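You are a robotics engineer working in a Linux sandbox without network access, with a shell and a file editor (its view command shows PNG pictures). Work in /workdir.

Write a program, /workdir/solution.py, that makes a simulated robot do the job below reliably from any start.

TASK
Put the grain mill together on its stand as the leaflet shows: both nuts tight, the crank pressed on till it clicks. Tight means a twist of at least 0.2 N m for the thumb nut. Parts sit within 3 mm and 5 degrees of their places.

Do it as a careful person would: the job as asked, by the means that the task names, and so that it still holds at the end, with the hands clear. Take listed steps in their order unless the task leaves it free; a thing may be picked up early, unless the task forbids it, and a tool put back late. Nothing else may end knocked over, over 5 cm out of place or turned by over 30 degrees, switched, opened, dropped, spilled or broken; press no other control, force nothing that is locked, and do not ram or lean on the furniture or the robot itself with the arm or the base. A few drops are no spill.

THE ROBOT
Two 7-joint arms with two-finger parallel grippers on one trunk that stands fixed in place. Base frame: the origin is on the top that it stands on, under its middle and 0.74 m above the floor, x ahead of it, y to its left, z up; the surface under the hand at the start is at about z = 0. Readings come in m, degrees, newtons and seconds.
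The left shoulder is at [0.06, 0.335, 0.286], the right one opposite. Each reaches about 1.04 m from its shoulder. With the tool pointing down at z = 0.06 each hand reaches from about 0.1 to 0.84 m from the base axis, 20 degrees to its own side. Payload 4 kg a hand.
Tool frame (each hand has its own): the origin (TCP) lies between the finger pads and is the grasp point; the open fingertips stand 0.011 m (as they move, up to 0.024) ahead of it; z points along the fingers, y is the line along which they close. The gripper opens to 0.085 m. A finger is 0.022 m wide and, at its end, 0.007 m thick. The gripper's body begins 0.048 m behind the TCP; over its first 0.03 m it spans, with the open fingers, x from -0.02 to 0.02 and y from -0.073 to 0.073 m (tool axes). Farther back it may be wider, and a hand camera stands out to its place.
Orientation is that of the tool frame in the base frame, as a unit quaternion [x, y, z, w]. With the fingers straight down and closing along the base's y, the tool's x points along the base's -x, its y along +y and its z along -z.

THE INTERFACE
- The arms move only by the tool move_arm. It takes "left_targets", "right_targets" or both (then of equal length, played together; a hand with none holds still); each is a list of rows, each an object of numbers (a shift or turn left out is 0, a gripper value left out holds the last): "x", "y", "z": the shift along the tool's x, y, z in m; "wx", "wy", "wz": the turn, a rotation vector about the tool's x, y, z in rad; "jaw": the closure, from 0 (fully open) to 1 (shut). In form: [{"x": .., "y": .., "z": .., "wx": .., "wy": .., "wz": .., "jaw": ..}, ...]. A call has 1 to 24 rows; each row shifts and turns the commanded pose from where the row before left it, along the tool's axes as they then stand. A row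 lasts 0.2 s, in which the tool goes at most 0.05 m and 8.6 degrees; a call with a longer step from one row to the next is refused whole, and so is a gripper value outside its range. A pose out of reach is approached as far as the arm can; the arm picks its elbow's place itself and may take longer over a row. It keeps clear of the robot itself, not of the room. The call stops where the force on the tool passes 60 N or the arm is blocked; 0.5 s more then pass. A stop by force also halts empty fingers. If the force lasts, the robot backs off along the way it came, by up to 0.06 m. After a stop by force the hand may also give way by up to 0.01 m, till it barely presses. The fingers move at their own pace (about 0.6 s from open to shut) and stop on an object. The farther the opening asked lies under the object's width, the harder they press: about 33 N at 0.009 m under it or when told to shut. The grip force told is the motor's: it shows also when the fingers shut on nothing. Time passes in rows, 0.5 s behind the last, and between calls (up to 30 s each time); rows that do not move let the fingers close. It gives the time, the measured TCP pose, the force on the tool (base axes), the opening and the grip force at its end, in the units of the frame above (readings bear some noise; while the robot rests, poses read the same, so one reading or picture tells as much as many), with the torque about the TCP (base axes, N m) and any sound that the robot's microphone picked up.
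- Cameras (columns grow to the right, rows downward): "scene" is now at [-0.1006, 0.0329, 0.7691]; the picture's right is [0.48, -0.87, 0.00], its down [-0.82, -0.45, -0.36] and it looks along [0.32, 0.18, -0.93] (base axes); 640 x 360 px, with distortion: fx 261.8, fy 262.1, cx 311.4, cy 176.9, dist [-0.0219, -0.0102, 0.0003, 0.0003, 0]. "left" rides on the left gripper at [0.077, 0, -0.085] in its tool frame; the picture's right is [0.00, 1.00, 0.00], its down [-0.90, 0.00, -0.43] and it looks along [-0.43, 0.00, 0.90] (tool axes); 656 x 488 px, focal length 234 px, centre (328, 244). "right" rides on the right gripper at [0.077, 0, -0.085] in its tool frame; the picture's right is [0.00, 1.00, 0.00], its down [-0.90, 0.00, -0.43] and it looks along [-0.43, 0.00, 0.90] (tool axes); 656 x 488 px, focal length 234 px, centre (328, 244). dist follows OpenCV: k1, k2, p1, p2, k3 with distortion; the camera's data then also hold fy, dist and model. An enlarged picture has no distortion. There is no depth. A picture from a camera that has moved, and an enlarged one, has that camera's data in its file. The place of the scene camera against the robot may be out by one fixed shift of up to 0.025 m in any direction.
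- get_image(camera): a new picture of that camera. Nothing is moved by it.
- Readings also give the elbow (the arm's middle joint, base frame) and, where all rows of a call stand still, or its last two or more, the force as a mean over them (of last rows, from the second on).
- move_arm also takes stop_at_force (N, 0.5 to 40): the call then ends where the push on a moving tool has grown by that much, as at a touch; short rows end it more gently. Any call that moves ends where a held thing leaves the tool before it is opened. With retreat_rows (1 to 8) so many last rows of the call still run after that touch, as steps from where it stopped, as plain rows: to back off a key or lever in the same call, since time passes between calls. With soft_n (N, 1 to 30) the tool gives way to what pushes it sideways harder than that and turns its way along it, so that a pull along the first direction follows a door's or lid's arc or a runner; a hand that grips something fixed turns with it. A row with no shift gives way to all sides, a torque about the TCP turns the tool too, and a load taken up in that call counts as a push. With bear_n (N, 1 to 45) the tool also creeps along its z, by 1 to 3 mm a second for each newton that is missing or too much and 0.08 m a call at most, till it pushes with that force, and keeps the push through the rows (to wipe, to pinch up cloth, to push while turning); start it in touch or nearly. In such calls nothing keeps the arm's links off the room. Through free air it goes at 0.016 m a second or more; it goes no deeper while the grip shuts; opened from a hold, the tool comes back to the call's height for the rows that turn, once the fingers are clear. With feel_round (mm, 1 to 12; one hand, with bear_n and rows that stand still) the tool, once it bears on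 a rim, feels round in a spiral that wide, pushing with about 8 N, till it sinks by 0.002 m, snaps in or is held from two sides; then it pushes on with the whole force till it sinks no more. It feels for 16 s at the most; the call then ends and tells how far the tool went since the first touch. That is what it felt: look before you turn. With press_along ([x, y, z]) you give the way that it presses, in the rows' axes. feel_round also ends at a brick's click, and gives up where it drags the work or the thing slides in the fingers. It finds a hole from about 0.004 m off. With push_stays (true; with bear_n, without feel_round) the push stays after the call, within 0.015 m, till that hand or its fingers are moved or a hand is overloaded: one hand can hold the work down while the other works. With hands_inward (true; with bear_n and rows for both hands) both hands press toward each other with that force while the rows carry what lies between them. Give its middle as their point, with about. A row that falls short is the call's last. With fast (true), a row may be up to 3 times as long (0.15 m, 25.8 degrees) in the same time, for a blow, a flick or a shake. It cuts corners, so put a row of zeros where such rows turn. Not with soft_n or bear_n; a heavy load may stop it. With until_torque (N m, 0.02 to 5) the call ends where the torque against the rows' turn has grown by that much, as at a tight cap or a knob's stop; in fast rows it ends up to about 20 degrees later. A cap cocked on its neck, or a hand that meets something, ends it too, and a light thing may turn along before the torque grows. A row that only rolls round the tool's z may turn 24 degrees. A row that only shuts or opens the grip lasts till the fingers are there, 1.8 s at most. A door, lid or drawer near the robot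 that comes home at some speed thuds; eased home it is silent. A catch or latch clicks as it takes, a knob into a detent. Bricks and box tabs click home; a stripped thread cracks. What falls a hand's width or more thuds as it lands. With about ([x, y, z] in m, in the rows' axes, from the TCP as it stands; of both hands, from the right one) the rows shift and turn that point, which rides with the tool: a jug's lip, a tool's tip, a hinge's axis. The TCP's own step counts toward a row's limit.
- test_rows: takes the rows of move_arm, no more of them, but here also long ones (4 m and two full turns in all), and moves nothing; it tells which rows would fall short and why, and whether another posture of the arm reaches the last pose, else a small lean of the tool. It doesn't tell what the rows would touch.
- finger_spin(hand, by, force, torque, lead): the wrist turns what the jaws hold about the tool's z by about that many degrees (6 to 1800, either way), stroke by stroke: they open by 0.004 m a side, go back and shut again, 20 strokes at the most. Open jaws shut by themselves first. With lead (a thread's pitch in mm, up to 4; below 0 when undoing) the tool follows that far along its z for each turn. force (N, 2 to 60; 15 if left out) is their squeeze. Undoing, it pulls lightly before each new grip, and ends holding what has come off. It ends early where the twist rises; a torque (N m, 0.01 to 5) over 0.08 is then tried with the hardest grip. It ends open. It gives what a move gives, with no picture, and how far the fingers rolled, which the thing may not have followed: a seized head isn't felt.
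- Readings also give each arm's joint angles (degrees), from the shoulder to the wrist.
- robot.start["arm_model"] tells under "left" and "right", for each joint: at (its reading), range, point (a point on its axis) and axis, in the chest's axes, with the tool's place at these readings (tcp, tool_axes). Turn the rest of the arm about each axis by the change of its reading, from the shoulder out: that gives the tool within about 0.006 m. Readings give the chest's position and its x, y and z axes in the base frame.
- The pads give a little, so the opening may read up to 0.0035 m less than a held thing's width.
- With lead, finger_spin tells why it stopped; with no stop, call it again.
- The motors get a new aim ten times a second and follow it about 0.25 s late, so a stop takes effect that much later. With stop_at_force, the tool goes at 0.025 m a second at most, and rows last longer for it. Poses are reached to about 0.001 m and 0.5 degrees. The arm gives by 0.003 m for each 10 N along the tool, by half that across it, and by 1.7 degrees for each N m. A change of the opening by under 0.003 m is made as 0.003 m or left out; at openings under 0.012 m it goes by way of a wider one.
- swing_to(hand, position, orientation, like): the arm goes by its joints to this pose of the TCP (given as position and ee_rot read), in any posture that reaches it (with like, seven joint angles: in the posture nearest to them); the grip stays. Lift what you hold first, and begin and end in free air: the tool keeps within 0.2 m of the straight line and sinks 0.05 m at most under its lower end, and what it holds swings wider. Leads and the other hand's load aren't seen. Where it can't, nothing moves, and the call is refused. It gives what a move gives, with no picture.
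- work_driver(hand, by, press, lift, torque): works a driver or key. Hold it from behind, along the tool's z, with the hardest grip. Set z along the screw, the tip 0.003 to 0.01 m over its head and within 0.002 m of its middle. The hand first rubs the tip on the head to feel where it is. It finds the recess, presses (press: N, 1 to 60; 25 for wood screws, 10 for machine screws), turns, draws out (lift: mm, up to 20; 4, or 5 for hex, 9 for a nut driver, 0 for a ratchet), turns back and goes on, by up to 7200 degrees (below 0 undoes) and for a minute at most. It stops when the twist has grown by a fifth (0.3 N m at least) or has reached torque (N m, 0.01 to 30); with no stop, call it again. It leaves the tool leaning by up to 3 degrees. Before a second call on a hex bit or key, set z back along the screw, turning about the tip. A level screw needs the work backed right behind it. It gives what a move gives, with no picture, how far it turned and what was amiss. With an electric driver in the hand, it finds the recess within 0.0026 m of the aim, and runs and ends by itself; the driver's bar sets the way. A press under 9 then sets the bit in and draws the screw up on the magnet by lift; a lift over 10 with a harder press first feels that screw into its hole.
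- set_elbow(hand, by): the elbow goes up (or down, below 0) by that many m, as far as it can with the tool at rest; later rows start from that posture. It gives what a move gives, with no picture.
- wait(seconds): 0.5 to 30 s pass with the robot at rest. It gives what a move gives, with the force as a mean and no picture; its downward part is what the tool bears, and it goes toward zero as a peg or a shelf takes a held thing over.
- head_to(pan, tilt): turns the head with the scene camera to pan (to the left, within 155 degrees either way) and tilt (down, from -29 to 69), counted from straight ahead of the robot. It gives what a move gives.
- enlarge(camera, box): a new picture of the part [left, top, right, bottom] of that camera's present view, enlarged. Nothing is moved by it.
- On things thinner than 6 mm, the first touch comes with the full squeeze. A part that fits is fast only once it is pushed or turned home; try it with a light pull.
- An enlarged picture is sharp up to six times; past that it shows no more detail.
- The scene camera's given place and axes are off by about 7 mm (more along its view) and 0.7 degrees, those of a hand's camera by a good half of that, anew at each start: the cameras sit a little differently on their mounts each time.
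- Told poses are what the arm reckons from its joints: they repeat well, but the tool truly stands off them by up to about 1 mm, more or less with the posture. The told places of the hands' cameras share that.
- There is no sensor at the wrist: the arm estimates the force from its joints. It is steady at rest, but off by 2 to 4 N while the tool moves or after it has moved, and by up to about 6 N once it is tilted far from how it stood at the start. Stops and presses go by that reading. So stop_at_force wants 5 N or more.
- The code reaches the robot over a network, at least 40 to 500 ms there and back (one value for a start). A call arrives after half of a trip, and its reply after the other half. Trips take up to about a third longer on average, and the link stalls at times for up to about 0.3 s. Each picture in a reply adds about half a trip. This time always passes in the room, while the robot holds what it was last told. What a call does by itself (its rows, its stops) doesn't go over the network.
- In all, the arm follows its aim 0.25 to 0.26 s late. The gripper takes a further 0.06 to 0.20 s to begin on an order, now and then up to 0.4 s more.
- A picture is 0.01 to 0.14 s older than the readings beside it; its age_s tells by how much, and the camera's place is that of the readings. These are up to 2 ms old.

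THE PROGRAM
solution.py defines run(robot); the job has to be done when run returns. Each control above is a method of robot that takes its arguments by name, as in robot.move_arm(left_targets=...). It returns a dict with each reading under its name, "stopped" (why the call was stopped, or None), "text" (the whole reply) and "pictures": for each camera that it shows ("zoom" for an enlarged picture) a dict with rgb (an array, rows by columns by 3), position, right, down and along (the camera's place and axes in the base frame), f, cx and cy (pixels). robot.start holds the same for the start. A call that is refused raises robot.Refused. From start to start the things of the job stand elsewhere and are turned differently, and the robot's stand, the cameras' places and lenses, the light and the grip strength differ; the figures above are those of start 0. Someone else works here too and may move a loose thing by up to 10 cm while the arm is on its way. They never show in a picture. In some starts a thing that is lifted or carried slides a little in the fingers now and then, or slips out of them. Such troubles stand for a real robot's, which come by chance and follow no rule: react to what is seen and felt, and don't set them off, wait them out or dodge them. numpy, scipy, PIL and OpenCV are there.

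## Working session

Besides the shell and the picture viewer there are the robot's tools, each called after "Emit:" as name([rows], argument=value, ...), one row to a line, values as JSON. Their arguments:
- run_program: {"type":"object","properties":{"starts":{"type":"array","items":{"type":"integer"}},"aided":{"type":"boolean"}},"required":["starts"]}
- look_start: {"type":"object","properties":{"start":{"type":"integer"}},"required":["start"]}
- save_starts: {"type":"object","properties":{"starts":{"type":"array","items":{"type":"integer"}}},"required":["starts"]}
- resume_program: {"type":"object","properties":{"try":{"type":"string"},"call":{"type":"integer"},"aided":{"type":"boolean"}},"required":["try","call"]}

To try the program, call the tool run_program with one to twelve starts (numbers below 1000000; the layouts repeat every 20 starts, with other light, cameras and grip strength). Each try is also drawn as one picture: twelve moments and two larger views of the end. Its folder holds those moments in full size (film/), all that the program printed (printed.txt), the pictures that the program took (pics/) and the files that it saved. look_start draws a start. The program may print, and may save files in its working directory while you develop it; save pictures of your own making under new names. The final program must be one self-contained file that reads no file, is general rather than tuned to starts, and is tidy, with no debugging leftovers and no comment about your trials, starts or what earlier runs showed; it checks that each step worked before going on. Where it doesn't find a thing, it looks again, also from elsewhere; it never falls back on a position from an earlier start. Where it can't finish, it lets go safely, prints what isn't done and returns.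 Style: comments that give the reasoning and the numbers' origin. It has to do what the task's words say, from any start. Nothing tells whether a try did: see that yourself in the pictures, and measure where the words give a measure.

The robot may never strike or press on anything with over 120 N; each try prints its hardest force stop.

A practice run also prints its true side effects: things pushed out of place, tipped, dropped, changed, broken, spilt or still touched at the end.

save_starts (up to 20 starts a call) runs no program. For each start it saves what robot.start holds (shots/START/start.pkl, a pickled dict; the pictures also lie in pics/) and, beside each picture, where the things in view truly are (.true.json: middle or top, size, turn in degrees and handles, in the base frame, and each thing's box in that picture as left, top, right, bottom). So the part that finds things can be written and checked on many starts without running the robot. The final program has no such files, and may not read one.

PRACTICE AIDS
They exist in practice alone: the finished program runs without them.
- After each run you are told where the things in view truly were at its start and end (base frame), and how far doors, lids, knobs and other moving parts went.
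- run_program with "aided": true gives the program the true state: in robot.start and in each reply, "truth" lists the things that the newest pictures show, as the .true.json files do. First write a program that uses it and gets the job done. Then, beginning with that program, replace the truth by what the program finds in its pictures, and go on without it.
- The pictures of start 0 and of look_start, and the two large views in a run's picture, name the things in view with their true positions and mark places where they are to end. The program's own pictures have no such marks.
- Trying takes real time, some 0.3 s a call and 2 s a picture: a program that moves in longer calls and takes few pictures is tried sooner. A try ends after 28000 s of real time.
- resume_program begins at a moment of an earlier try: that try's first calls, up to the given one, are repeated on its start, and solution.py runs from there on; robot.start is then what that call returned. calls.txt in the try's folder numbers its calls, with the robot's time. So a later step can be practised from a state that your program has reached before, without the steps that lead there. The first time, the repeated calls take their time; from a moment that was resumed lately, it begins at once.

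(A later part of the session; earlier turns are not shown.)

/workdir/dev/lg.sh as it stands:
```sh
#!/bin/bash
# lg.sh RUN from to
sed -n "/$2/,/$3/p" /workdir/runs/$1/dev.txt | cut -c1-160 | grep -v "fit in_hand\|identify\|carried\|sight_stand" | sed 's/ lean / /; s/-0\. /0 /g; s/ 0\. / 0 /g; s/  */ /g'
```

Emit:
run_program(starts=[2,4,5,6,7,8,9,10], aided=true)

```text
start 2: the program ran to its end; ended at 1652 s after 657 calls; force stops 0; side effects: none; picture: runs/018_start2/film.png
truly, at the start (base frame, m): flour bin middle [0.176, 0.142, 0.023], turned 177.0 degrees; bush middle [0.159, 0.046, 0.009], turned -176.0 degrees; spindle middle [0.343, -0.112, 0.081], turned -81.0 degrees; spacer middle [0.277, -0.051, 0.005], turned -144.0 degrees; cone burr middle [0.34, 0.02, 0.013], turned -100.0 degrees; burr housing middle [0.22, 0.298, 0.019], turned 25.0 degrees; ring burr middle [0.221, -0.17, 0.012], turned 15.0 degrees; hopper middle [0.255, 0.482, 0.023], turned 81.0 degrees; bridge middle [0.508, 0.442, 0.005], turned -120.0 degrees; bush middle [0.484, -0.177, 0.009], turned 121.0 degrees; setting ring middle [0.342, -0.041, 0.005], turned 170.0 degrees; thumb nut middle [0.402, 0.28, 0.007], turned -36.0 degrees; thumb nut middle [0.223, 0.043, 0.007], turned -44.0 degrees; crank middle [0.427, -0.001, 0.012], turned -62.0 degrees; grain mill leaflet middle [0.611, 0.108, 0.133], turned -94.0 degrees; spindle holder middle [0.343, -0.112, 0.015], turned -81.0 degrees
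truly, at the end (base frame, m): flour bin middle [0.37, 0.15, 0.033], turned -90.0 degrees; spindle middle [0.381, 0.151, 0.135], turned -39.0 degrees; spacer middle [0.381, 0.151, 0.094], turned -82.0 degrees; cone burr middle [0.38, 0.15, 0.111], turned -74.0 degrees; burr housing middle [0.38, 0.15, 0.093], turned -25.0 degrees; ring burr middle [0.381, 0.15, 0.112], turned 84.0 degrees; hopper middle [0.38, 0.15, 0.135], turned 84.0 degrees; bridge middle [0.38, 0.151, 0.163], turned -91.0 degrees; bush middle [0.38, 0.15, 0.075], turned 167.0 degrees; setting ring middle [0.381, 0.151, 0.183], turned -169.0 degrees; thumb nut middle [0.38, 0.098, 0.175], turned -13.0 degrees; thumb nut middle [0.38, 0.202, 0.175], turned -159.0 degrees; crank middle [0.382, 0.115, 0.208], turned -90.0 degrees; long bolt middle [0.265, 0.595, 0.083], turned -90.0 degrees; long bolt middle [0.31, 0.595, 0.083], turned -90.0 degrees; docker handle middle [0.422, 0.595, 0.078], turned -90.0 degrees

start 4: the program ran to its end; ended at 374 s after 144 calls; force stops 0; side effects: none; picture: runs/018_start4/film.png
truly, at the start (base frame, m): flour bin middle [0.236, 0.209, 0.023], turned 7.0 degrees; bush middle [0.271, -0.301, 0.009], turned 134.0 degrees; spindle middle [0.408, -0.201, 0.081], turned -105.0 degrees; spacer middle [0.49, -0.203, 0.005], turned -7.0 degrees; cone burr middle [0.361, -0.096, 0.013], turned 124.0 degrees; burr housing middle [0.222, 0.05, 0.019], turned -94.0 degrees; ring burr middle [0.246, -0.119, 0.012], turned -65.0 degrees; hopper middle [0.356, 0.26, 0.023], turned -1.0 degrees; bridge middle [0.455, 0.21, 0.005], turned 89.0 degrees; bush middle [0.129, -0.227, 0.009], turned -59.0 degrees; setting ring middle [0.171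, -0.077, 0.005], turned -152.0 degrees; thumb nut middle [0.074, 0.221, 0.007], turned -98.0 degrees; thumb nut middle [0.355, 0.16, 0.007], turned 163.0 degrees; crank middle [0.476, -0.002, 0.012], turned 99.0 degrees; grain mill leaflet middle [0.634, 0.05, 0.133], turned -90.0 degrees; spindle holder middle [0.408, -0.201, 0.015], turned -105.0 degrees
truly, at the end (base frame, m): flour bin middle [0.323, 0.05, 0.033], turned -89.0 degrees; bush middle [0.271, -0.301, 0.009], turned 134.0 degrees; spindle middle [0.408, -0.201, 0.081], turned -105.0 degrees; spacer middle [0.49, -0.203, 0.005], turned -7.0 degrees; cone burr middle [0.361, -0.096, 0.013], turned 124.0 degrees; burr housing middle [0.214, 0.05, 0.019], turned -95.0 degrees; ring burr middle [0.246, -0.119, 0.012], turned -65.0 degrees; hopper middle [0.356, 0.26, 0.023], turned -1.0 degrees; bridge middle [0.455, 0.21, 0.005], turned 89.0 degrees; bush middle [0.129, -0.227, 0.009], turned -59.0 degrees; setting ring middle [0.171, -0.077, 0.005], turned -152.0 degrees; thumb nut middle [0.074, 0.221, 0.007], turned -98.0 degrees; thumb nut middle [0.355, 0.16, 0.007], turned 163.0 degrees; crank middle [0.476, -0.002, 0.012], turned 99.0 degrees; long bolt middle [0.265, 0.495, 0.083], turned -90.0 degrees; long bolt middle [0.31, 0.495, 0.083], turned -90.0 degrees
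Trying anew: the bin caught in its slot.
Trying anew: no hand has room at the flour bin.
Trying anew: no hand has room at the flour bin.
Trying anew: no hand has room at the flour bin.
Trying anew: no hand has room at the flour bin.
Trying anew: no hand has room at the flour bin.
Trying anew: no hand has room at the flour bin.
Trying anew: no hand has room at the flour bin.
Trying anew: no hand has room at the flour bin.
Trying anew: no hand has room at the flour bin.
Trying anew: no hand has room at the flour bin.
Trying anew: no hand has room at the flour bin.
Not done: the flour bin isn't on.

start 5: the program ran to its end; ended at 1476 s after 678 calls; force stops 0; side effects: none; picture: runs/018_start5/film.png
truly, at the start (base frame, m): flour bin middle [0.09, 0.193, 0.023], turned 78.0 degrees; bush middle [0.458, 0.117, 0.009], turned -76.0 degrees; spindle middle [0.338, -0.248, 0.081], turned -58.0 degrees; spacer middle [0.205, 0.119, 0.005], turned -137.0 degrees; cone burr middle [0.271, -0.122, 0.013], turned -167.0 degrees; burr housing middle [0.31, 0.352, 0.019], turned 91.0 degrees; ring burr middle [0.2, 0.027, 0.012], turned -41.0 degrees; hopper middle [0.323, 0.203, 0.023], turned 11.0 degrees; bridge middle [0.4, 0.366, 0.005], turned -121.0 degrees; bush middle [0.246, -0.29, 0.009], turned -112.0 degrees; setting ring middle [0.143, -0.088, 0.005], turned 77.0 degrees; thumb nut middle [0.233, 0.307, 0.007], turned -56.0 degrees; thumb nut middle [0.452, -0.34, 0.007], turned 159.0 degrees; crank middle [0.443, -0.069, 0.012], turned 90.0 degrees; spindle holder middle [0.338, -0.248, 0.015], turned -58.0 degrees; grain mill leaflet middle [0.599, 0.129, 0.133], turned -89.0 degrees
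truly, at the end (base frame, m): flour bin middle [0.37, 0.05, 0.033], turned -90.0 degrees; bush middle [0.38, 0.05, 0.075], turned -104.0 degrees; spindle middle [0.381, 0.05, 0.135], turned -30.0 degrees; spacer middle [0.381, 0.05, 0.094], turned -147.0 degrees; cone burr middle [0.381, 0.05, 0.111], turned -97.0 degrees; burr housing middle [0.38, 0.051, 0.093], turned 51.0 degrees; ring burr middle [0.38, 0.052, 0.112], turned -11.0 degrees; hopper middle [0.379, 0.053, 0.136], turned -9.0 degrees; bridge middle [0.38, 0.051, 0.164], turned -91.0 degrees; bush middle [0.381, 0.05, 0.17], turned -73.0 degrees; setting ring middle [0.381, 0.05, 0.184], turned 121.0 degrees; thumb nut middle [0.38, -0.002, 0.177], turned 18.0 degrees; thumb nut middle [0.38, 0.102, 0.174], turned 18.0 degrees; crank middle [0.381, 0.014, 0.207], turned -90.0 degrees; long bolt middle [0.265, 0.495, 0.083], turned -90.0 degrees; long bolt middle [0.31, 0.495, 0.083], turned -90.0 degrees

start 6: the program ran to its end; ended at 704 s after 276 calls; force stops 0; side effects: none; picture: runs/018_start6/film.png
truly, at the start (base frame, m): flour bin middle [0.144, 0.007, 0.023], turned 46.0 degrees; bush middle [0.38, -0.163, 0.009], turned 17.0 degrees; spindle middle [0.408, -0.236, 0.081], turned -86.0 degrees; spacer middle [0.579, -0.22, 0.005], turned 125.0 degrees; cone burr middle [0.458, -0.004, 0.013], turned 151.0 degrees; burr housing middle [0.121, 0.182, 0.019], turned 176.0 degrees; ring burr middle [0.458, -0.1, 0.012], turned -52.0 degrees; hopper middle [0.254, 0.336, 0.023], turned 63.0 degrees; bridge middle [0.431, 0.273, 0.005], turned -61.0 degrees; bush middle [0.183, -0.287, 0.009], turned 57.0 degrees; setting ring middle [0.288, -0.086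, 0.005], turned 70.0 degrees; thumb nut middle [0.328, 0.203, 0.007], turned 43.0 degrees; thumb nut middle [0.484, -0.245, 0.007], turned -36.0 degrees; crank middle [0.388, -0.307, 0.012], turned 178.0 degrees; grain mill leaflet middle [0.634, 0.05, 0.133], turned -90.0 degrees; sweeper middle [0.445, -0.412, 0.008], turned -90.0 degrees
truly, at the end (base frame, m): flour bin middle [0.37, 0.05, 0.033], turned -90.0 degrees; bush middle [0.381, 0.05, 0.076], turned 17.0 degrees; spindle middle [0.384, 0.051, 0.136], turned -50.0 degrees; spacer middle [0.382, 0.051, 0.094], turned 134.0 degrees; cone burr middle [0.458, -0.004, 0.013], turned 151.0 degrees; burr housing middle [0.121, 0.182, 0.019], turned 176.0 degrees; ring burr middle [0.458, -0.1, 0.012], turned -52.0 degrees; hopper middle [0.254, 0.336, 0.023], turned 63.0 degrees; bridge middle [0.431, 0.273, 0.005], turned -61.0 degrees; bush middle [0.183, -0.287, 0.009], turned 57.0 degrees; setting ring middle [0.288, -0.086, 0.005], turned 70.0 degrees; thumb nut middle [0.328, 0.203, 0.007], turned 43.0 degrees; thumb nut middle [0.484, -0.245, 0.007], turned -36.0 degrees; crank middle [0.388, -0.307, 0.012], turned 178.0 degrees; long bolt middle [0.265, 0.495, 0.083], turned -90.0 degrees; long bolt middle [0.31, 0.495, 0.083], turned -90.0 degrees
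Trying anew: the spacer doesn't show on its seat.
Trying anew: no hand has room to take the spacer.
Trying anew: no hand has room to take the spacer.
Trying anew: no hand has room to take the spacer.
Trying anew: no hand has room to take the spacer.
Trying anew: no hand has room to take the spacer.
Trying anew: no hand has room to take the spacer.
Trying anew: no hand has room to take the spacer.
Trying anew: no hand has room to take the spacer.
Trying anew: no hand has room to take the spacer.
Trying anew: no hand has room to take the spacer.
Trying anew: no hand has room to take the spacer.
Not done: the spacer isn't on.

start 7: the program ran to its end; ended at 2670 s after 836 calls; force stops 0; side effects: none; picture: runs/018_start7/film.png
truly, at the start (base frame, m): flour bin middle [0.213, 0.205, 0.023], turned 28.0 degrees; bush middle [0.18, 0.115, 0.009], turned -132.0 degrees; spindle middle [0.385, -0.001, 0.081], turned -96.0 degrees; spacer middle [0.225, 0.057, 0.005], turned -97.0 degrees; cone burr middle [0.308, 0.026, 0.013], turned 65.0 degrees; burr housing middle [0.389, 0.35, 0.019], turned -112.0 degrees; ring burr middle [0.445, -0.165, 0.012], turned -167.0 degrees; hopper middle [0.195, 0.355, 0.023], turned -125.0 degrees; bridge middle [0.453, 0.259, 0.005], turned 18.0 degrees; bush middle [0.466, -0.083, 0.009], turned -77.0 degrees; setting ring middle [0.365, -0.08, 0.005], turned -53.0 degrees; thumb nut middle [0.133, 0.45, 0.007], turned -18.0 degrees; thumb nut middle [0.116, 0.043, 0.007], turned 62.0 degrees; crank middle [0.241, -0.191, 0.012], turned -3.0 degrees; spindle holder middle [0.385, -0.001, 0.015], turned -96.0 degrees; sieve frame middle [0.33, -0.285, 0.02], turned -90.0 degrees
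truly, at the end (base frame, m): flour bin middle [0.37, 0.151, 0.033], turned -90.0 degrees; bush middle [0.18, 0.115, 0.009], turned -132.0 degrees; spindle middle [0.381, 0.15, 0.136], turned -84.0 degrees; spacer middle [0.38, 0.151, 0.095], turned -69.0 degrees; cone burr middle [0.308, 0.026, 0.013], turned 65.0 degrees; burr housing middle [0.389, 0.35, 0.019], turned -112.0 degrees; ring burr middle [0.445, -0.165, 0.012], turned -167.0 degrees; hopper middle [0.195, 0.355, 0.023], turned -125.0 degrees; bridge middle [0.453, 0.259, 0.005], turned 18.0 degrees; bush middle [0.38, 0.151, 0.076], turned -47.0 degrees; setting ring middle [0.365, -0.08, 0.005], turned -53.0 degrees; thumb nut middle [0.133, 0.45, 0.007], turned -18.0 degrees; thumb nut middle [0.116, 0.043, 0.007], turned 62.0 degrees; crank middle [0.241, -0.191, 0.012], turned -3.0 degrees; long bolt middle [0.265, 0.595, 0.083], turned -90.0 degrees; long bolt middle [0.31, 0.595, 0.083], turned -90.0 degrees
Trying anew: the spacer doesn't show on its seat.
Trying anew: the spacer isn't in sight.
Trying anew: the spacer isn't in sight.
Trying anew: the spacer isn't in sight.
Trying anew: the spacer isn't in sight.
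Trying anew: the spacer isn't in sight.
Trying anew: the spacer isn't in sight.
Trying anew: the spacer isn't in sight.
Trying anew: the spacer isn't in sight.
Trying anew: the spacer isn't in sight.
Trying anew: the spacer isn't in sight.
Trying anew: the spacer isn't in sight.
Not done: the spacer isn't on.

start 8: the program ran to its end; ended at 1641 s after 714 calls; force stops 0; side effects: none; picture: runs/018_start8/film.png
truly, at the start (base frame, m): flour bin middle [0.407, 0.318, 0.023], turned -150.0 degrees; bush middle [0.198, -0.168, 0.009], turned -149.0 degrees; spindle middle [0.422, -0.285, 0.081], turned -96.0 degrees; spacer middle [0.455, -0.068, 0.005], turned -118.0 degrees; cone burr middle [0.265, -0.148, 0.013], turned 129.0 degrees; burr housing middle [0.152, 0.236, 0.019], turned -107.0 degrees; ring burr middle [0.32, -0.272, 0.012], turned 32.0 degrees; hopper middle [0.391, 0.17, 0.023], turned 17.0 degrees; bridge middle [0.286, 0.214, 0.005], turned 87.0 degrees; bush middle [0.133, 0.078, 0.009], turned 95.0 degrees; setting ring middle [0.527, -0.268, 0.005], turned -111.0 degrees; thumb nut middle [0.474, 0.031, 0.007], turned 9.0 degrees; thumb nut middle [0.285, -0.355, 0.007], turned -173.0 degrees; crank middle [0.407, -0.146, 0.012], turned -41.0 degrees; grain mill leaflet middle [0.615, -0.001, 0.133], turned -93.0 degrees; spindle holder middle [0.422, -0.285, 0.015], turned -96.0 degrees
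truly, at the end (base frame, m): flour bin middle [0.37, 0.001, 0.033], turned -90.0 degrees; spindle middle [0.38, 0.001, 0.135], turned -47.0 degrees; spacer middle [0.38, 0.001, 0.094], turned -86.0 degrees; cone burr middle [0.38, 0.0, 0.111], turned 144.0 degrees; burr housing middle [0.38, 0.0, 0.093], turned -166.0 degrees; ring burr middle [0.381, -0.001, 0.112], turned 57.0 degrees; hopper middle [0.381, -0.001, 0.136], turned -3.0 degrees; bridge middle [0.379, 0.001, 0.164], turned 90.0 degrees; setting ring middle [0.381, 0.002, 0.184], turned -42.0 degrees; thumb nut middle [0.38, 0.052, 0.174], turned 151.0 degrees; thumb nut middle [0.38, -0.052, 0.177], turned 127.0 degrees; crank middle [0.381, -0.034, 0.208], turned -89.0 degrees; long bolt middle [0.265, 0.445, 0.083], turned -90.0 degrees; long bolt middle [0.31, 0.445, 0.083], turned -90.0 degrees; sieve frame middle [0.265, -0.555, 0.02], turned -90.0 degrees; docker handle middle [0.422, 0.445, 0.078], turned -90.0 degrees
Trying anew: the ring burr slipped out.

start 9: the program ran to its end; ended at 1615 s after 502 calls; force stops 0; side effects: none; picture: runs/018_start9/film.png
truly, at the start (base frame, m): flour bin middle [0.165, 0.173, 0.023], turned -121.0 degrees; bush middle [0.471, -0.068, 0.009], turned -126.0 degrees; spindle middle [0.28, -0.206, 0.081], turned -98.0 degrees; spacer middle [0.353, -0.281, 0.005], turned -154.0 degrees; cone burr middle [0.259, -0.039, 0.013], turned 67.0 degrees; burr housing middle [0.263, 0.3, 0.019], turned -139.0 degrees; ring burr middle [0.172, -0.028, 0.012], turned 23.0 degrees; hopper middle [0.43, 0.249, 0.023], turned -65.0 degrees; bridge middle [0.163, 0.31, 0.005], turned -76.0 degrees; bush middle [0.19, -0.118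, 0.009], turned -172.0 degrees; setting ring middle [0.357, -0.141, 0.005], turned 4.0 degrees; thumb nut middle [0.377, -0.087, 0.007], turned -91.0 degrees; thumb nut middle [0.266, 0.159, 0.007], turned -156.0 degrees; crank middle [0.377, -0.215, 0.012], turned 20.0 degrees; spindle holder middle [0.28, -0.206, 0.015], turned -98.0 degrees; grain mill leaflet middle [0.609, 0.052, 0.133], turned -89.0 degrees
truly, at the end (base frame, m): flour bin middle [0.37, 0.051, 0.033], turned -90.0 degrees; bush middle [0.379, 0.05, 0.076], turned -102.0 degrees; spindle middle [0.376, 0.051, 0.135], turned -68.0 degrees; spacer middle [0.378, 0.051, 0.094], turned -129.0 degrees; cone burr middle [0.259, -0.039, 0.013], turned 67.0 degrees; burr housing middle [0.263, 0.3, 0.019], turned -139.0 degrees; ring burr middle [0.172, -0.028, 0.012], turned 23.0 degrees; hopper middle [0.43, 0.249, 0.023], turned -65.0 degrees; bridge middle [0.163, 0.31, 0.005], turned -76.0 degrees; bush middle [0.19, -0.118, 0.009], turned -172.0 degrees; setting ring middle [0.357, -0.141, 0.005], turned 4.0 degrees; thumb nut middle [0.377, -0.087, 0.007], turned -91.0 degrees; thumb nut middle [0.266, 0.159, 0.007], turned -156.0 degrees; crank middle [0.377, -0.215, 0.012], turned 20.0 degrees; long bolt middle [0.265, 0.495, 0.083], turned -90.0 degrees; long bolt middle [0.31, 0.495, 0.083], turned -90.0 degrees
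Trying anew: the spacer doesn't show on its seat.
Trying anew: the spacer isn't in sight.
Trying anew: the spacer isn't in sight.
Trying anew: the spacer isn't in sight.
Trying anew: the spacer isn't in sight.
Trying anew: no hand has room to take the spacer.
Trying anew: no hand has room to take the spacer.
Trying anew: no hand has room to take the spacer.
Trying anew: no hand has room to take the spacer.
Trying anew: no hand has room to take the spacer.
Trying anew: no hand has room to take the spacer.
Trying anew: no hand has room to take the spacer.
Not done: the spacer isn't on.

start 10: the program ran to its end; ended at 1638 s after 660 calls; force stops 0; side effects: none; picture: runs/018_start10/film.png
truly, at the start (base frame, m): flour bin middle [0.181, 0.092, 0.023], turned -44.0 degrees; bush middle [0.46, -0.088, 0.009], turned 98.0 degrees; spindle middle [0.33, -0.243, 0.081], turned -127.0 degrees; spacer middle [0.187, -0.3, 0.005], turned 43.0 degrees; cone burr middle [0.18, -0.028, 0.013], turned -1.0 degrees; burr housing middle [0.189, 0.23, 0.019], turned 100.0 degrees; ring burr middle [0.207, -0.406, 0.012], turned 138.0 degrees; hopper middle [0.381, 0.092, 0.023], turned -17.0 degrees; bridge middle [0.498, 0.266, 0.005], turned -56.0 degrees; bush middle [0.251, -0.108, 0.01], turned -75.0 degrees; setting ring middle [0.463, -0.38, 0.005], turned -35.0 degrees; thumb nut middle [0.371, 0.178, 0.007], turned 79.0 degrees; thumb nut middle [0.206, -0.132, 0.007], turned -79.0 degrees; crank middle [0.436, -0.229, 0.012], turned 137.0 degrees; grain mill leaflet middle [0.634, -0.05, 0.133], turned -90.0 degrees; sieve frame middle [0.33, -0.485, 0.02], turned -90.0 degrees
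truly, at the end (base frame, m): flour bin middle [0.37, -0.049, 0.033], turned -90.0 degrees; bush middle [0.38, -0.05, 0.075], turned 137.0 degrees; spindle middle [0.381, -0.049, 0.135], turned -106.0 degrees; cone burr middle [0.38, -0.049, 0.111], turned -49.0 degrees; burr housing middle [0.38, -0.05, 0.093], turned 10.0 degrees; ring burr middle [0.38, -0.049, 0.112], turned -113.0 degrees; hopper middle [0.379, -0.049, 0.135], turned -50.0 degrees; bridge middle [0.38, -0.049, 0.163], turned -90.0 degrees; setting ring middle [0.381, -0.049, 0.183], turned 11.0 degrees; thumb nut middle [0.38, 0.002, 0.175], turned -36.0 degrees; thumb nut middle [0.38, -0.102, 0.175], turned 63.0 degrees; crank middle [0.381, -0.086, 0.207], turned -90.0 degrees; sieve frame middle [0.265, -0.605, 0.02], turned -90.0 degrees; long bolt middle [0.265, 0.395, 0.083], turned -90.0 degrees; long bolt middle [0.31, 0.395, 0.083], turned -90.0 degrees; star nut middle [0.25, 0.505, 0.008], turned -90.0 degrees
```

```bash
cd /workdir; grep -h "MB" runs/018_start2/dev.txt | tail -1; grep -h "] stand" runs/018*/dev.txt | sed 's/array//g; s/  */ /g' | cut -c1-150; dev/lg.sh 018_start4 "== flour" "ZZZ" | head -50; for s in 6 7 9; do dev/lg.sh 018_start$s "== lower bush" "search" | grep "lowered\|pressed\|inspect\|gauge\|spindle top\|==\|stop"; done
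```

```text
[583 1530] == crank MB 305
[ 66 237] stand [380.3 -49.9 0. ] 0.01 [(([ 76.1, 0.3, -84.7]), ([-0.2, -0.1, 0.5])), (([ 77.2, -1.5, -87.1]), ([0.2, 0.1, 0.2]))]
[ 66 249] stand [380.2 150.3 -0. ] 0.06 [(([ 77. , -4.7, -83.3]), ([ 0.1, -0.1, 0.7])), (([ 74.3, -0.2, -84.4]), ([-0.1, 0.2, 0.2]))]
[ 66 234] stand [380. 50.2 -0. ] 0.03 [(([ 76.1, -0.1, -90. ]), ([-0.2, -0.4, 0.5])), (([ 77.5, 0.5, -82.4]), ([0.2, 0.4, 0.4]))]
[ 66 236] stand [379.4 50.4 -0. ] 0.12 [(([ 77.3, -2.6, -82.1]), ([-0.5, 0.2, 0.6])), (([ 74.6, 4.9, -79.3]), ([ 0.6, -0.2, -0.3]))]
[ 66 230] stand [380.5 49.6 0. ] -0.07 [(([ 70.2, 1.9, -77.5]), ([-0.3, 0.2, 0.1])), (([ 80.8, 2.2, -91.1]), ([ 0.3, -0.2, 0.4]))]
[ 66 264] stand [379.9 150.3 -0. ] 0.01 [(([ 75.2, 4.5, -85.8]), ([-0.2, -0.7, 0.5])), (([ 80.5, -3.1, -83.5]), ([0.2, 0.6, 0.6]))]
[ 66 244] stand [380.8 0.9 0. ] -0.08 [(([ 80.8, -2. , -93.1]), ([ 0.8, 0.1, -0.3])), (([ 77.9, 1.5, -87. ]), ([-0.8, -0.2, -0.2]))]
[ 66 260] stand [379.4 50.2 -0. ] 0.07 [(([ 71.3, -0.3, -81.5]), ([-0.6, 0.3, 0.1])), (([ 79.8, -0.3, -84.5]), ([ 0.6, -0.3, -0.1]))]
[ 66 234] == flour bin MB 321
[ 66 234] route right tilt 15 pick 0.6 place 1.5 
[ 72 274] judge [-0.8 0.2 0 ] [0. 0 0.1] 0.36 v001 err [ 0.3 0.3 -0.1] 0.0/0
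[ 75 278] judge [ 0.4 -0.4 0 ] [ 0 0 -0.4] 0.37 v002 err [ 0.6 -0.1 -0.1] 0.0/0
[ 81 284] fit note_grasp [ 0.1 0.1 0 ] [0 0 -0.3] 0.41 v003 err [-0.4 -0.1 -0.1] 0.0/0
[ 82 286] taken, opening 59.8
[ 86 290] gauge slid 0.13 agreement 0.49 err [-0.3 0.4 -0.3] 0.1/0
[ 88 294] stop: row 5 (right hand): TOUCH by as muc | F [0.1 0.1 2.5] z 70.4 {}
[ 89 296] pressed (6,) {} [277.4 51.6 70.5] F [-0.9 -0.8 4.6]
[ 93 301] fit note_grasp [ 0.9 0.1 0 ] [ 0 0 0.2] 0.32 v006 err [ 3.1 -0.2 -16.2] 0.0/21
[ 97 306] stop: row 10 (right hand): TOUCH by as mu | F [-2. 0.4 -0.9] z 70.6 {}
[ 98 307] MISHAP in slide_in the bin caught in its slot
[ 98 307] put back
[102 312] gauge slid 0.32 agreement 0.33 err [ -1.7 3.1 -16.2] 0.1/21
[105 318] pressed (6,) {} [184. 171.7 60.3] F [ 0.3 -0.1 4.5]
[107 321] route right tilt 15 pick 0.7 place 1.5 
[113 326] judge [ 2. -3.2 0 ] [ 0 0 -0.2] 0.41 v009 err [ 0 -0.2 -0.1] 0.0/0
[116 330] judge [0 -0.5 0 ] [0 0 0.4] 0.40 v010 err [ 0.1 -0.6 -0.1] 0.0/0
[123 337] fit note_grasp [0. 0 0.] [0 0 0.1] 0.42 v011 err [ 0.2 -0.4 -0.2] 0.3/0
[124 339] taken, opening 59.8
[128 344] gauge slid 0.21 agreement 0.50 err [-1. -0.2 -0.1] 0.3/1
[130 348] stop: row 5 (right hand): TOUCH by as muc | F [-0.7 -0.8 -0.3] z 64.8 {}
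[131 350] pressed (6,) {} [273.3 51. 64.6] F [-0.7 -1.7 4.9]
[135 354] fit note_grasp [-0.2 -0.2 0 ] [0 0 -0.1] 0.28 v014 err [ 0.7 0.2 -5.2] 0.0/5
[142 364] MISHAP in push_home/approach no hand has room at the flour bin
[142 364] MISHAP in push_home/approach no hand has room at the flour bin
[142 364] MISHAP in push_home/approach no hand has room at the flour bin
[142 364] MISHAP in push_home/approach no hand has room at the flour bin
[142 364] MISHAP in push_home/approach no hand has room at the flour bin
[142 364] MISHAP in push_home/approach no hand has room at the flour bin
[142 364] MISHAP in push_home/approach no hand has room at the flour bin
[142 364] MISHAP in push_home/approach no hand has room at the flour bin
[142 364] MISHAP in push_home/approach no hand has room at the flour bin
[142 364] MISHAP in push_home/approach no hand has room at the flour bin
[142 364] MISHAP in push_home/approach no hand has room at the flour bin
[142 364] MISHAP in the flour bin isn't on
[111 338] == lower bush MB 306
[133 374] gauge slid 0.07 agreement 0.58 err [-0.1 -0.1 -0.2] 0.1/0
[138 379] stop: row 7 (left hand): TOUCH by as much | F [-0.5 -3.4 1.2] z 105.0 {}
[138 379] lowered to [-0.2 0.1 6.1]
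[139 382] pressed (12,) {} [-0.2 0.1 6.1] F [-4.4 -1.5 12. ]
[140 398] pressed (20,) {'feel_round': 2} [-0.5 0 0.9] F [ 0.2 -3.2 6.7]
[142 400] gauge slid 0.12 agreement 0.64 err [-0.3 0.7 -0.5] 1.4/2
[146 404] fit inspect [-0.2 -0.7 2.2] [-1.1 -1.6 0 ] 0.71 v015 err [0. 0.1 0.8] 1.9/2
[146 404] == spindle MB 306
[168 443] gauge slid 0.05 agreement 0.65 err [-0.1 -0.2 0.1] 0.1/0
[173 450] stop: row 11 (right hand): TOUCH by as mu | F [-1.1 0 0.7] z 205.4 {}
[173 450] lowered to [-0.1 -0.2 1.6]
[174 452] pressed (12,) {} [1.4 1.3 0.9] F [-2.2 0 10.9]
[175 454] pressed (20,) {} [3.3 3.3 0.7] F [-0.7 0.4 19. ]
[177 456] gauge slid 0.53 agreement 0.40 err [ 1.8 1.2 -0.4] 0.9/2
[181 460] fit inspect [-0.5 -1.2 0.4] [-1.5 0.9 0 ] 0.67 v025 err [-0.2 -0.9 -0.7] 1.7/2
[181 460] == spacer MB 306
[203 487] gauge slid 0.03 agreement 0.63 err [ 0.3 -0.6 -0.5] 0.2/0
[205 487] spindle top [ 2.4 2.9 0 ] 0.77 v032 err [ 0.5 -0.2 -1. ] 1.7/2
[210 500] stop: row 7 (right hand): TOUCH by as muc | F [-0.2 0.2 0.9] z 117.3 {}
[210 500] lowered to [1.2 0.4 1. ]
[211 502] pressed (12,) {} [1.5 0.6 0.9] F [-1.9 -1.7 11.9]
[212 504] pressed (20,) {} [2.3 0.9 0.1] F [-1.2 -2.5 19.8]
[214 505] gauge slid 0.31 agreement 0.07 err [ 0.3 -0.5 -0.5] 0.8/3
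[218 510] fit inspect [ 0.1 0.2 -0.2] [0.1 0 0 ] 0.03 v034 err [-1.8 -1.2 -0.8] 0.1/3
[110 381] == lower bush MB 312
[132 415] gauge slid 0.03 agreement 0.64 err [-0.4 -0.9 -0.8] 0.1/0
[137 423] stop: row 7 (right hand): TOUCH by as muc | F [-0.7 0.4 1.1] z 106.2 {}
[137 423] lowered to [0 0.6 6.8]
[138 425] pressed (12,) {} [0. 0.3 6.5] F [-3.3 -4.1 11.9]
[139 442] pressed (20,) {'feel_round': 2} [-0.4 0.1 1.5] F [ 0.3 -0.2 8. ]
[141 444] gauge slid 0.14 agreement 0.67 err [-0.3 -1.3 -0.9] 1.0/0
[145 450] fit inspect [-0.1 0.3 2.9] [ 0.4 -0.3 0 ] 0.81 v015 err [0 -1. 0.5] 0.5/0
[145 450] == spindle MB 312
[168 494] gauge slid 0.10 agreement 0.65 err [-0.3 -0.8 0.1] 0.4/0
[172 502] stop: row 11 (left hand): TOUCH by as muc | F [0.2 1.7 1.1] z 206.2 {}
[172 502] lowered to [-0.1 0.3 1.9]
[173 504] pressed (12,) {} [ 0.7 -0.4 1.6] F [-1.8 2.1 11.4]
[174 507] pressed (20,) {} [ 4.1 -1.8 1.1] F [ 0 0.4 19.1]
[176 508] gauge slid 0.44 agreement 0.35 err [ 1.3 -1.4 0 ] 0.8/2
[180 514] fit inspect [-0.5 1.5 1. ] [1.2 1.5 0 ] 0.64 v025 err [-0.7 0.4 0 ] 1.9/2
[180 514] == spacer MB 312
[203 559] gauge slid 0.02 agreement 0.79 err [-0.4 -0.4 -0.7] 0.2/1
[205 559] spindle top [ 4.6 -0.8 0 ] 0.81 v032 err [-0.4 -0.7 -1. ] 2.1/2
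[210 574] stop: row 7 (right hand): TOUCH by as muc | F [ 0.5 -0.4 1.4] z 116.0 {}
[210 574] lowered to [0.3 0.9 1.2]
[211 577] pressed (12,) {} [0.8 1. 1. ] F [-1. -1.7 11.6]
[212 579] pressed (20,) {} [1. 1.2 1. ] F [-2.5 -4. 20.1]
[214 581] gauge slid 0.12 agreement 0.75 err [ 0.2 -0.6 -0.7] 0.6/1
[218 586] fit inspect [-0.2 0.2 6.8] [-0.1 0.5 0 ] 0.34 v034 err [-0.9 -1.6 5.2] 0.5/1
[111 372] == lower bush MB 319
[133 404] gauge slid 0.04 agreement 0.62 err [-0.6 -0.4 -0.8] 0.3/0
[138 412] lowered to [-0.2 -0.4 0.1]
[139 414] pressed (12,) {} [-0.2 -0.4 0 ] F [-0.9 -0.7 10.9]
[141 416] gauge slid 0.02 agreement 0.67 err [-0.7 -0.2 -0.4] 0.2/0
[145 422] fit inspect [0 0.1 0.7] [-0.1 0.1 0 ] 0.79 v015 err [-0.5 0.3 0.3] 0.2/0
[145 422] == spindle MB 319
[168 469] gauge slid 0.07 agreement 0.68 err [-0.3 -0.4 0.6] 0.3/0
[173 477] lowered to [ 1.5 -0.9 -0.1]
[174 479] pressed (12,) {} [ 2.3 -2.4 0.1] F [-0.5 1.8 10.8]
[176 481] gauge slid 0.71 agreement 0.50 err [-0.4 0.1 -8.2] 2.1/1
[180 487] fit inspect [ 0 -0.2 0.8] [0 0.1 0 ] 0.81 v025 err [-1.2 -0.1 0.8] 0.1/0
[180 487] == spacer MB 319
[201 521] gauge slid 0.14 agreement 0.68 err [-0.8 -0.2 0.5] 0.1/0
[203 521] spindle top [ 0.4 0.1 0 ] 0.84 v032 err [-1.2 -0.2 0 ] 0.2/0
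[207 533] stop: row 23 (left hand): TOUCH by as muc | F [-2.1 1.3 0 ] z 149.1 {}
[207 533] lowered to [ 0.7 0.1 33.1]
[208 535] pressed (12,) {} [-0.8 -0.6 17.1] F [-7.6 3.8 3.1]
[209 539] stop: row 8 (left hand): it sank and bears again, or is held from | F [-1.7 1.1 0.1] z 115.9 {'ince the first touch': [-0.0017, 0.0007, -0.0165]
[209 539] pressed (20,) {'feel_round': 2} [-2.4 0.8 0 ] F [-1.7 1.1 0.1]
[211 540] gauge slid 0.00 agreement 0.00 err [-1.5 -0.5 -0.7] 1.0/3
[215 545] fit inspect [0. 0.2 0.3] [0 0 0.] 0.05 v034 err [ 1.2 -1.1 -0.3] 0.0/3
```

```bash
cd /workdir; export OMP_NUM_THREADS=1; python3 dev/dumps.py 018_start6 33 34 018_start7 33 34 018_start9 33 34; for s in 5 8; do dev/lg.sh 018_start$s "== hopper" "== upper" | grep "lowered\|pressed\|inspect\|==\|stop\|tighten\|spindle top" | cut -c1-150; done
```

```text
[322 621] == hopper MB 312
[349 658] lowered to [-0.1 1. -0.1]
[350 660] pressed (12,) {} [-0.7 2.5 -1.4] F [-4.2 0 11.3]
[356 666] fit inspect [-0.6 1.1 -0.1] [-0.3 0.1 0 ] 0.78 v067 err [ 0 -0.4 -0.5] 0.3/0
[356 666] == bridge MB 312
[381 710] spindle top [-0.6 0.1 0 ] 0.80 v074 err [-0.7 0.1 0 ] 0.3/0
[386 719] stop: row 17 (left hand): TOUCH by as muc | F [ 0.1 0.7 -0.9] z 194.5 {}
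[386 719] lowered to [-0.7 -0.4 9.4]
[387 721] pressed (12,) {} [ 0.2 -0.2 -0.1] F [-3. 2. 10.6]
[393 727] fit inspect [ 0.1 -0.4 0.2] [-0.6 0.2 -0.2] 0.86 v077 err [-1.3 0.9 0.2] 0.6/0
[393 727] == left thumb nut MB 312
[421 772] stop: row 10 (right hand): TOUCH by as mu | F [0.2 0.8 0.5] z 203.0 {}
[421 772] lowered to [ 0.1 -0.2 6.1]
[422 775] pressed (12,) {} [ 0.1 -0.2 6. ] F [-1.6 -2.3 11.7]
[428 780] fit inspect [0 -0.2 0.5] [-0.2 0.2 0 ] 0.78 v086 err [-0.6 -0.1 0.5] 0.3/0
[435 787] fit tighten [-0.2 -0.5 0 ] [ 0 0 -0.] 0.77 v087 err [-0.8 -0.5 0 ] 0.0/0
[437 852] stop: None | F [ 0.4 0.1 -0.1] z 198.8 {'fingers rolled': 910.0, 'strokes': 6}
[439 924] stop: None | F [-1.3 2. -0.4] z 197.5 {'fingers rolled': 900.0, 'strokes': 6}
[441 987] stop: it turns too hard, or the strokes slip, at about 0.30 N m | F [-0.9 1.6 0.9] z 199.5 {'fingers rolled': 500.0, 'strokes': 6}
[444 990] fit inspect [0.1 0.1 1. ] [0.1 0 0 ] 0.69 v088 err [-0.6 0.5 2. ] 0.1/0
[444 990] == right thumb nut MB 312
[471 1026] stop: row 10 (right hand): TOUCH by as mu | F [-0.5 2.4 0 ] z 204.9 {}
[471 1026] lowered to [ 0 -0.1 5.8]
[472 1028] pressed (12,) {} [ 0 0 5.8] F [-3.5 -0.9 12.6]
[478 1034] fit inspect [0.3 0.1 1.3] [-0.1 0.2 0 ] 0.65 v097 err [-0.4 -0.1 1.3] 0.2/0
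[485 1041] fit tighten [-0.1 0 0 ] [0 0 0.] 0.71 v098 err [-0.8 -0.2 0 ] 0.0/0
[487 1109] stop: None | F [-0.3 0.4 -0.2] z 196.8 {'fingers rolled': 940.0, 'strokes': 6}
[489 1183] stop: the twist at the wrist rose to the torque asked for | F [0.1 1. 0.5] z 199.0 {'fingers rolled': 360.0, 'strokes': 8}
[492 1185] fit inspect [0 0.1 3. ] [-0.1 0.3 0 ] 0.80 v099 err [-0.5 0.5 1. ] 0.3/0
[492 1185] == left thumb nut MB 312
[499 1192] fit tighten [ 0.2 -0.3 0 ] [0. 0 0.] 0.78 v100 err [-0.6 0.1 1. ] 0.0/0
[501 1206] stop: the twist at the wrist rose to the torque asked for | F [-0.4 0.1 -0.1] z 199.5 {'fingers rolled': 2.0, 'strokes': 2}
[504 1208] fit inspect [ 0 -0.4 -0.1] [0 0.2 0 ] 0.79 v101 err [-0.7 0 0.9] 0.2/0
[504 1208] == upper bush MB 312
[358 777] == hopper MB 319
[385 817] lowered to [ 0.4 -0.3 0 ]
[386 819] pressed (12,) {} [-0.1 -1.2 -0.3] F [-4.4 1. 12.5]
[392 825] fit inspect [ 0.1 -0.3 -0.5] [ 0.1 -0.1 0 ] 0.77 v071 err [ 0 1.5 -0.9] 0.2/0
[392 825] == bridge MB 319
[416 865] spindle top [ 2.7 0.8 0 ] 0.58 v078 err [-0.2 0.6 -1. ] 1.5/2
[421 874] stop: row 18 (right hand): TOUCH by as mu | F [-0.4 -0.8 -0.2] z 192.9 {}
[421 874] lowered to [ 0.1 -0.3 9.6]
[422 877] pressed (12,) {} [ 0.3 -0.3 9.6] F [-3.1 -4.6 11.4]
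[423 881] stop: row 8 (right hand): it sank and bears again, or is held fro | F [ 1.8 -0.5 0 ] z 182.5 {'ince the first touch': [-0.0012, -0.0019, -0.
[423 881] pressed (20,) {'feel_round': 2} [-1. -2. -0.8] F [ 1.8 -0.5 0 ]
[429 887] fit inspect [-0.9 -1.4 0.5] [ 0.7 -0.3 -0.4] 0.85 v081 err [0 0.8 0.6] 0.8/0
[429 887] == left thumb nut MB 319
[458 933] stop: row 10 (left hand): TOUCH by as muc | F [ 0.7 -0.5 0.8] z 202.9 {}
[458 933] lowered to [-0.3 0 5.9]
[459 935] pressed (12,) {} [-0.2 0.1 5.9] F [-1.8 0.1 12.2]
[465 941] fit inspect [-0.2 0 0.9] [ 0.2 0 0 ] 0.66 v090 err [0.9 0.3 0.9] 0.2/0
[472 947] fit tighten [-0.5 0.3 0 ] [0. 0 0.] 0.66 v091 err [0.7 0.6 0 ] 0.0/0
[474 1014] stop: None | F [-0.8 -0.7 0.7] z 197.2 {'fingers rolled': 940.0, 'strokes': 6}
[476 1087] stop: None | F [ 0.8 -0.5 0.8] z 195.8 {'fingers rolled': 900.0, 'strokes': 6}
[478 1141] stop: the twist at the wrist rose to the torque asked for | F [-0.2 -1.1 2.4] z 198.8 {'fingers rolled': 508.0, 'strokes': 5}
[481 1144] fit inspect [-0.2 -0.5 -0.7] [ 0 0.2 0 ] 0.66 v092 err [0.7 0.4 0.3] 0.2/0
[481 1144] == right thumb nut MB 319
[509 1182] stop: row 10 (left hand): TOUCH by as muc | F [ 0.2 -1. 2.4] z 204.5 {}
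[509 1182] lowered to [0.2 0.1 5.8]
[510 1185] pressed (12,) {} [0.3 0.1 5.7] F [-1.3 0.9 10.1]
[516 1190] fit inspect [ 0.1 -0.3 2.5] [0 0 -0.] 0.56 v101 err [0.7 0.3 2.5] 0.1/0
[523 1198] fit tighten [ 0.1 -0.1 0 ] [0. 0 0.] 0.64 v102 err [0.8 0.4 0 ] 0.0/0
[525 1262] stop: None | F [-0.1 -1.3 1.5] z 197.7 {'fingers rolled': 890.0, 'strokes': 6}
[527 1330] stop: the twist at the wrist rose to the torque asked for | F [-0.3 -1.1 2.2] z 199.1 {'fingers rolled': 597.0, 'strokes': 6}
[530 1332] fit inspect [ 0.2 0 1.3] [0 -0.1 0 ] 0.72 v103 err [ 0.9 0.9 -0.7] 0.1/0
[530 1332] == left thumb nut MB 319
[537 1339] fit tighten [-0.2 -0.3 0 ] [ 0 0 -0.] 0.64 v104 err [0.6 0.6 1. ] 0.0/0
[539 1354] stop: the twist at the wrist rose to the torque asked for | F [ 1. -1.1 0.6] z 199.9 {'fingers rolled': 21.0, 'strokes': 2}
[542 1356] fit inspect [-0.2 -0.3 0 ] [-0.1 -0.1 0 ] 0.63 v105 err [0.6 0.7 1. ] 0.1/0
[542 1356] == upper bush MB 319
```

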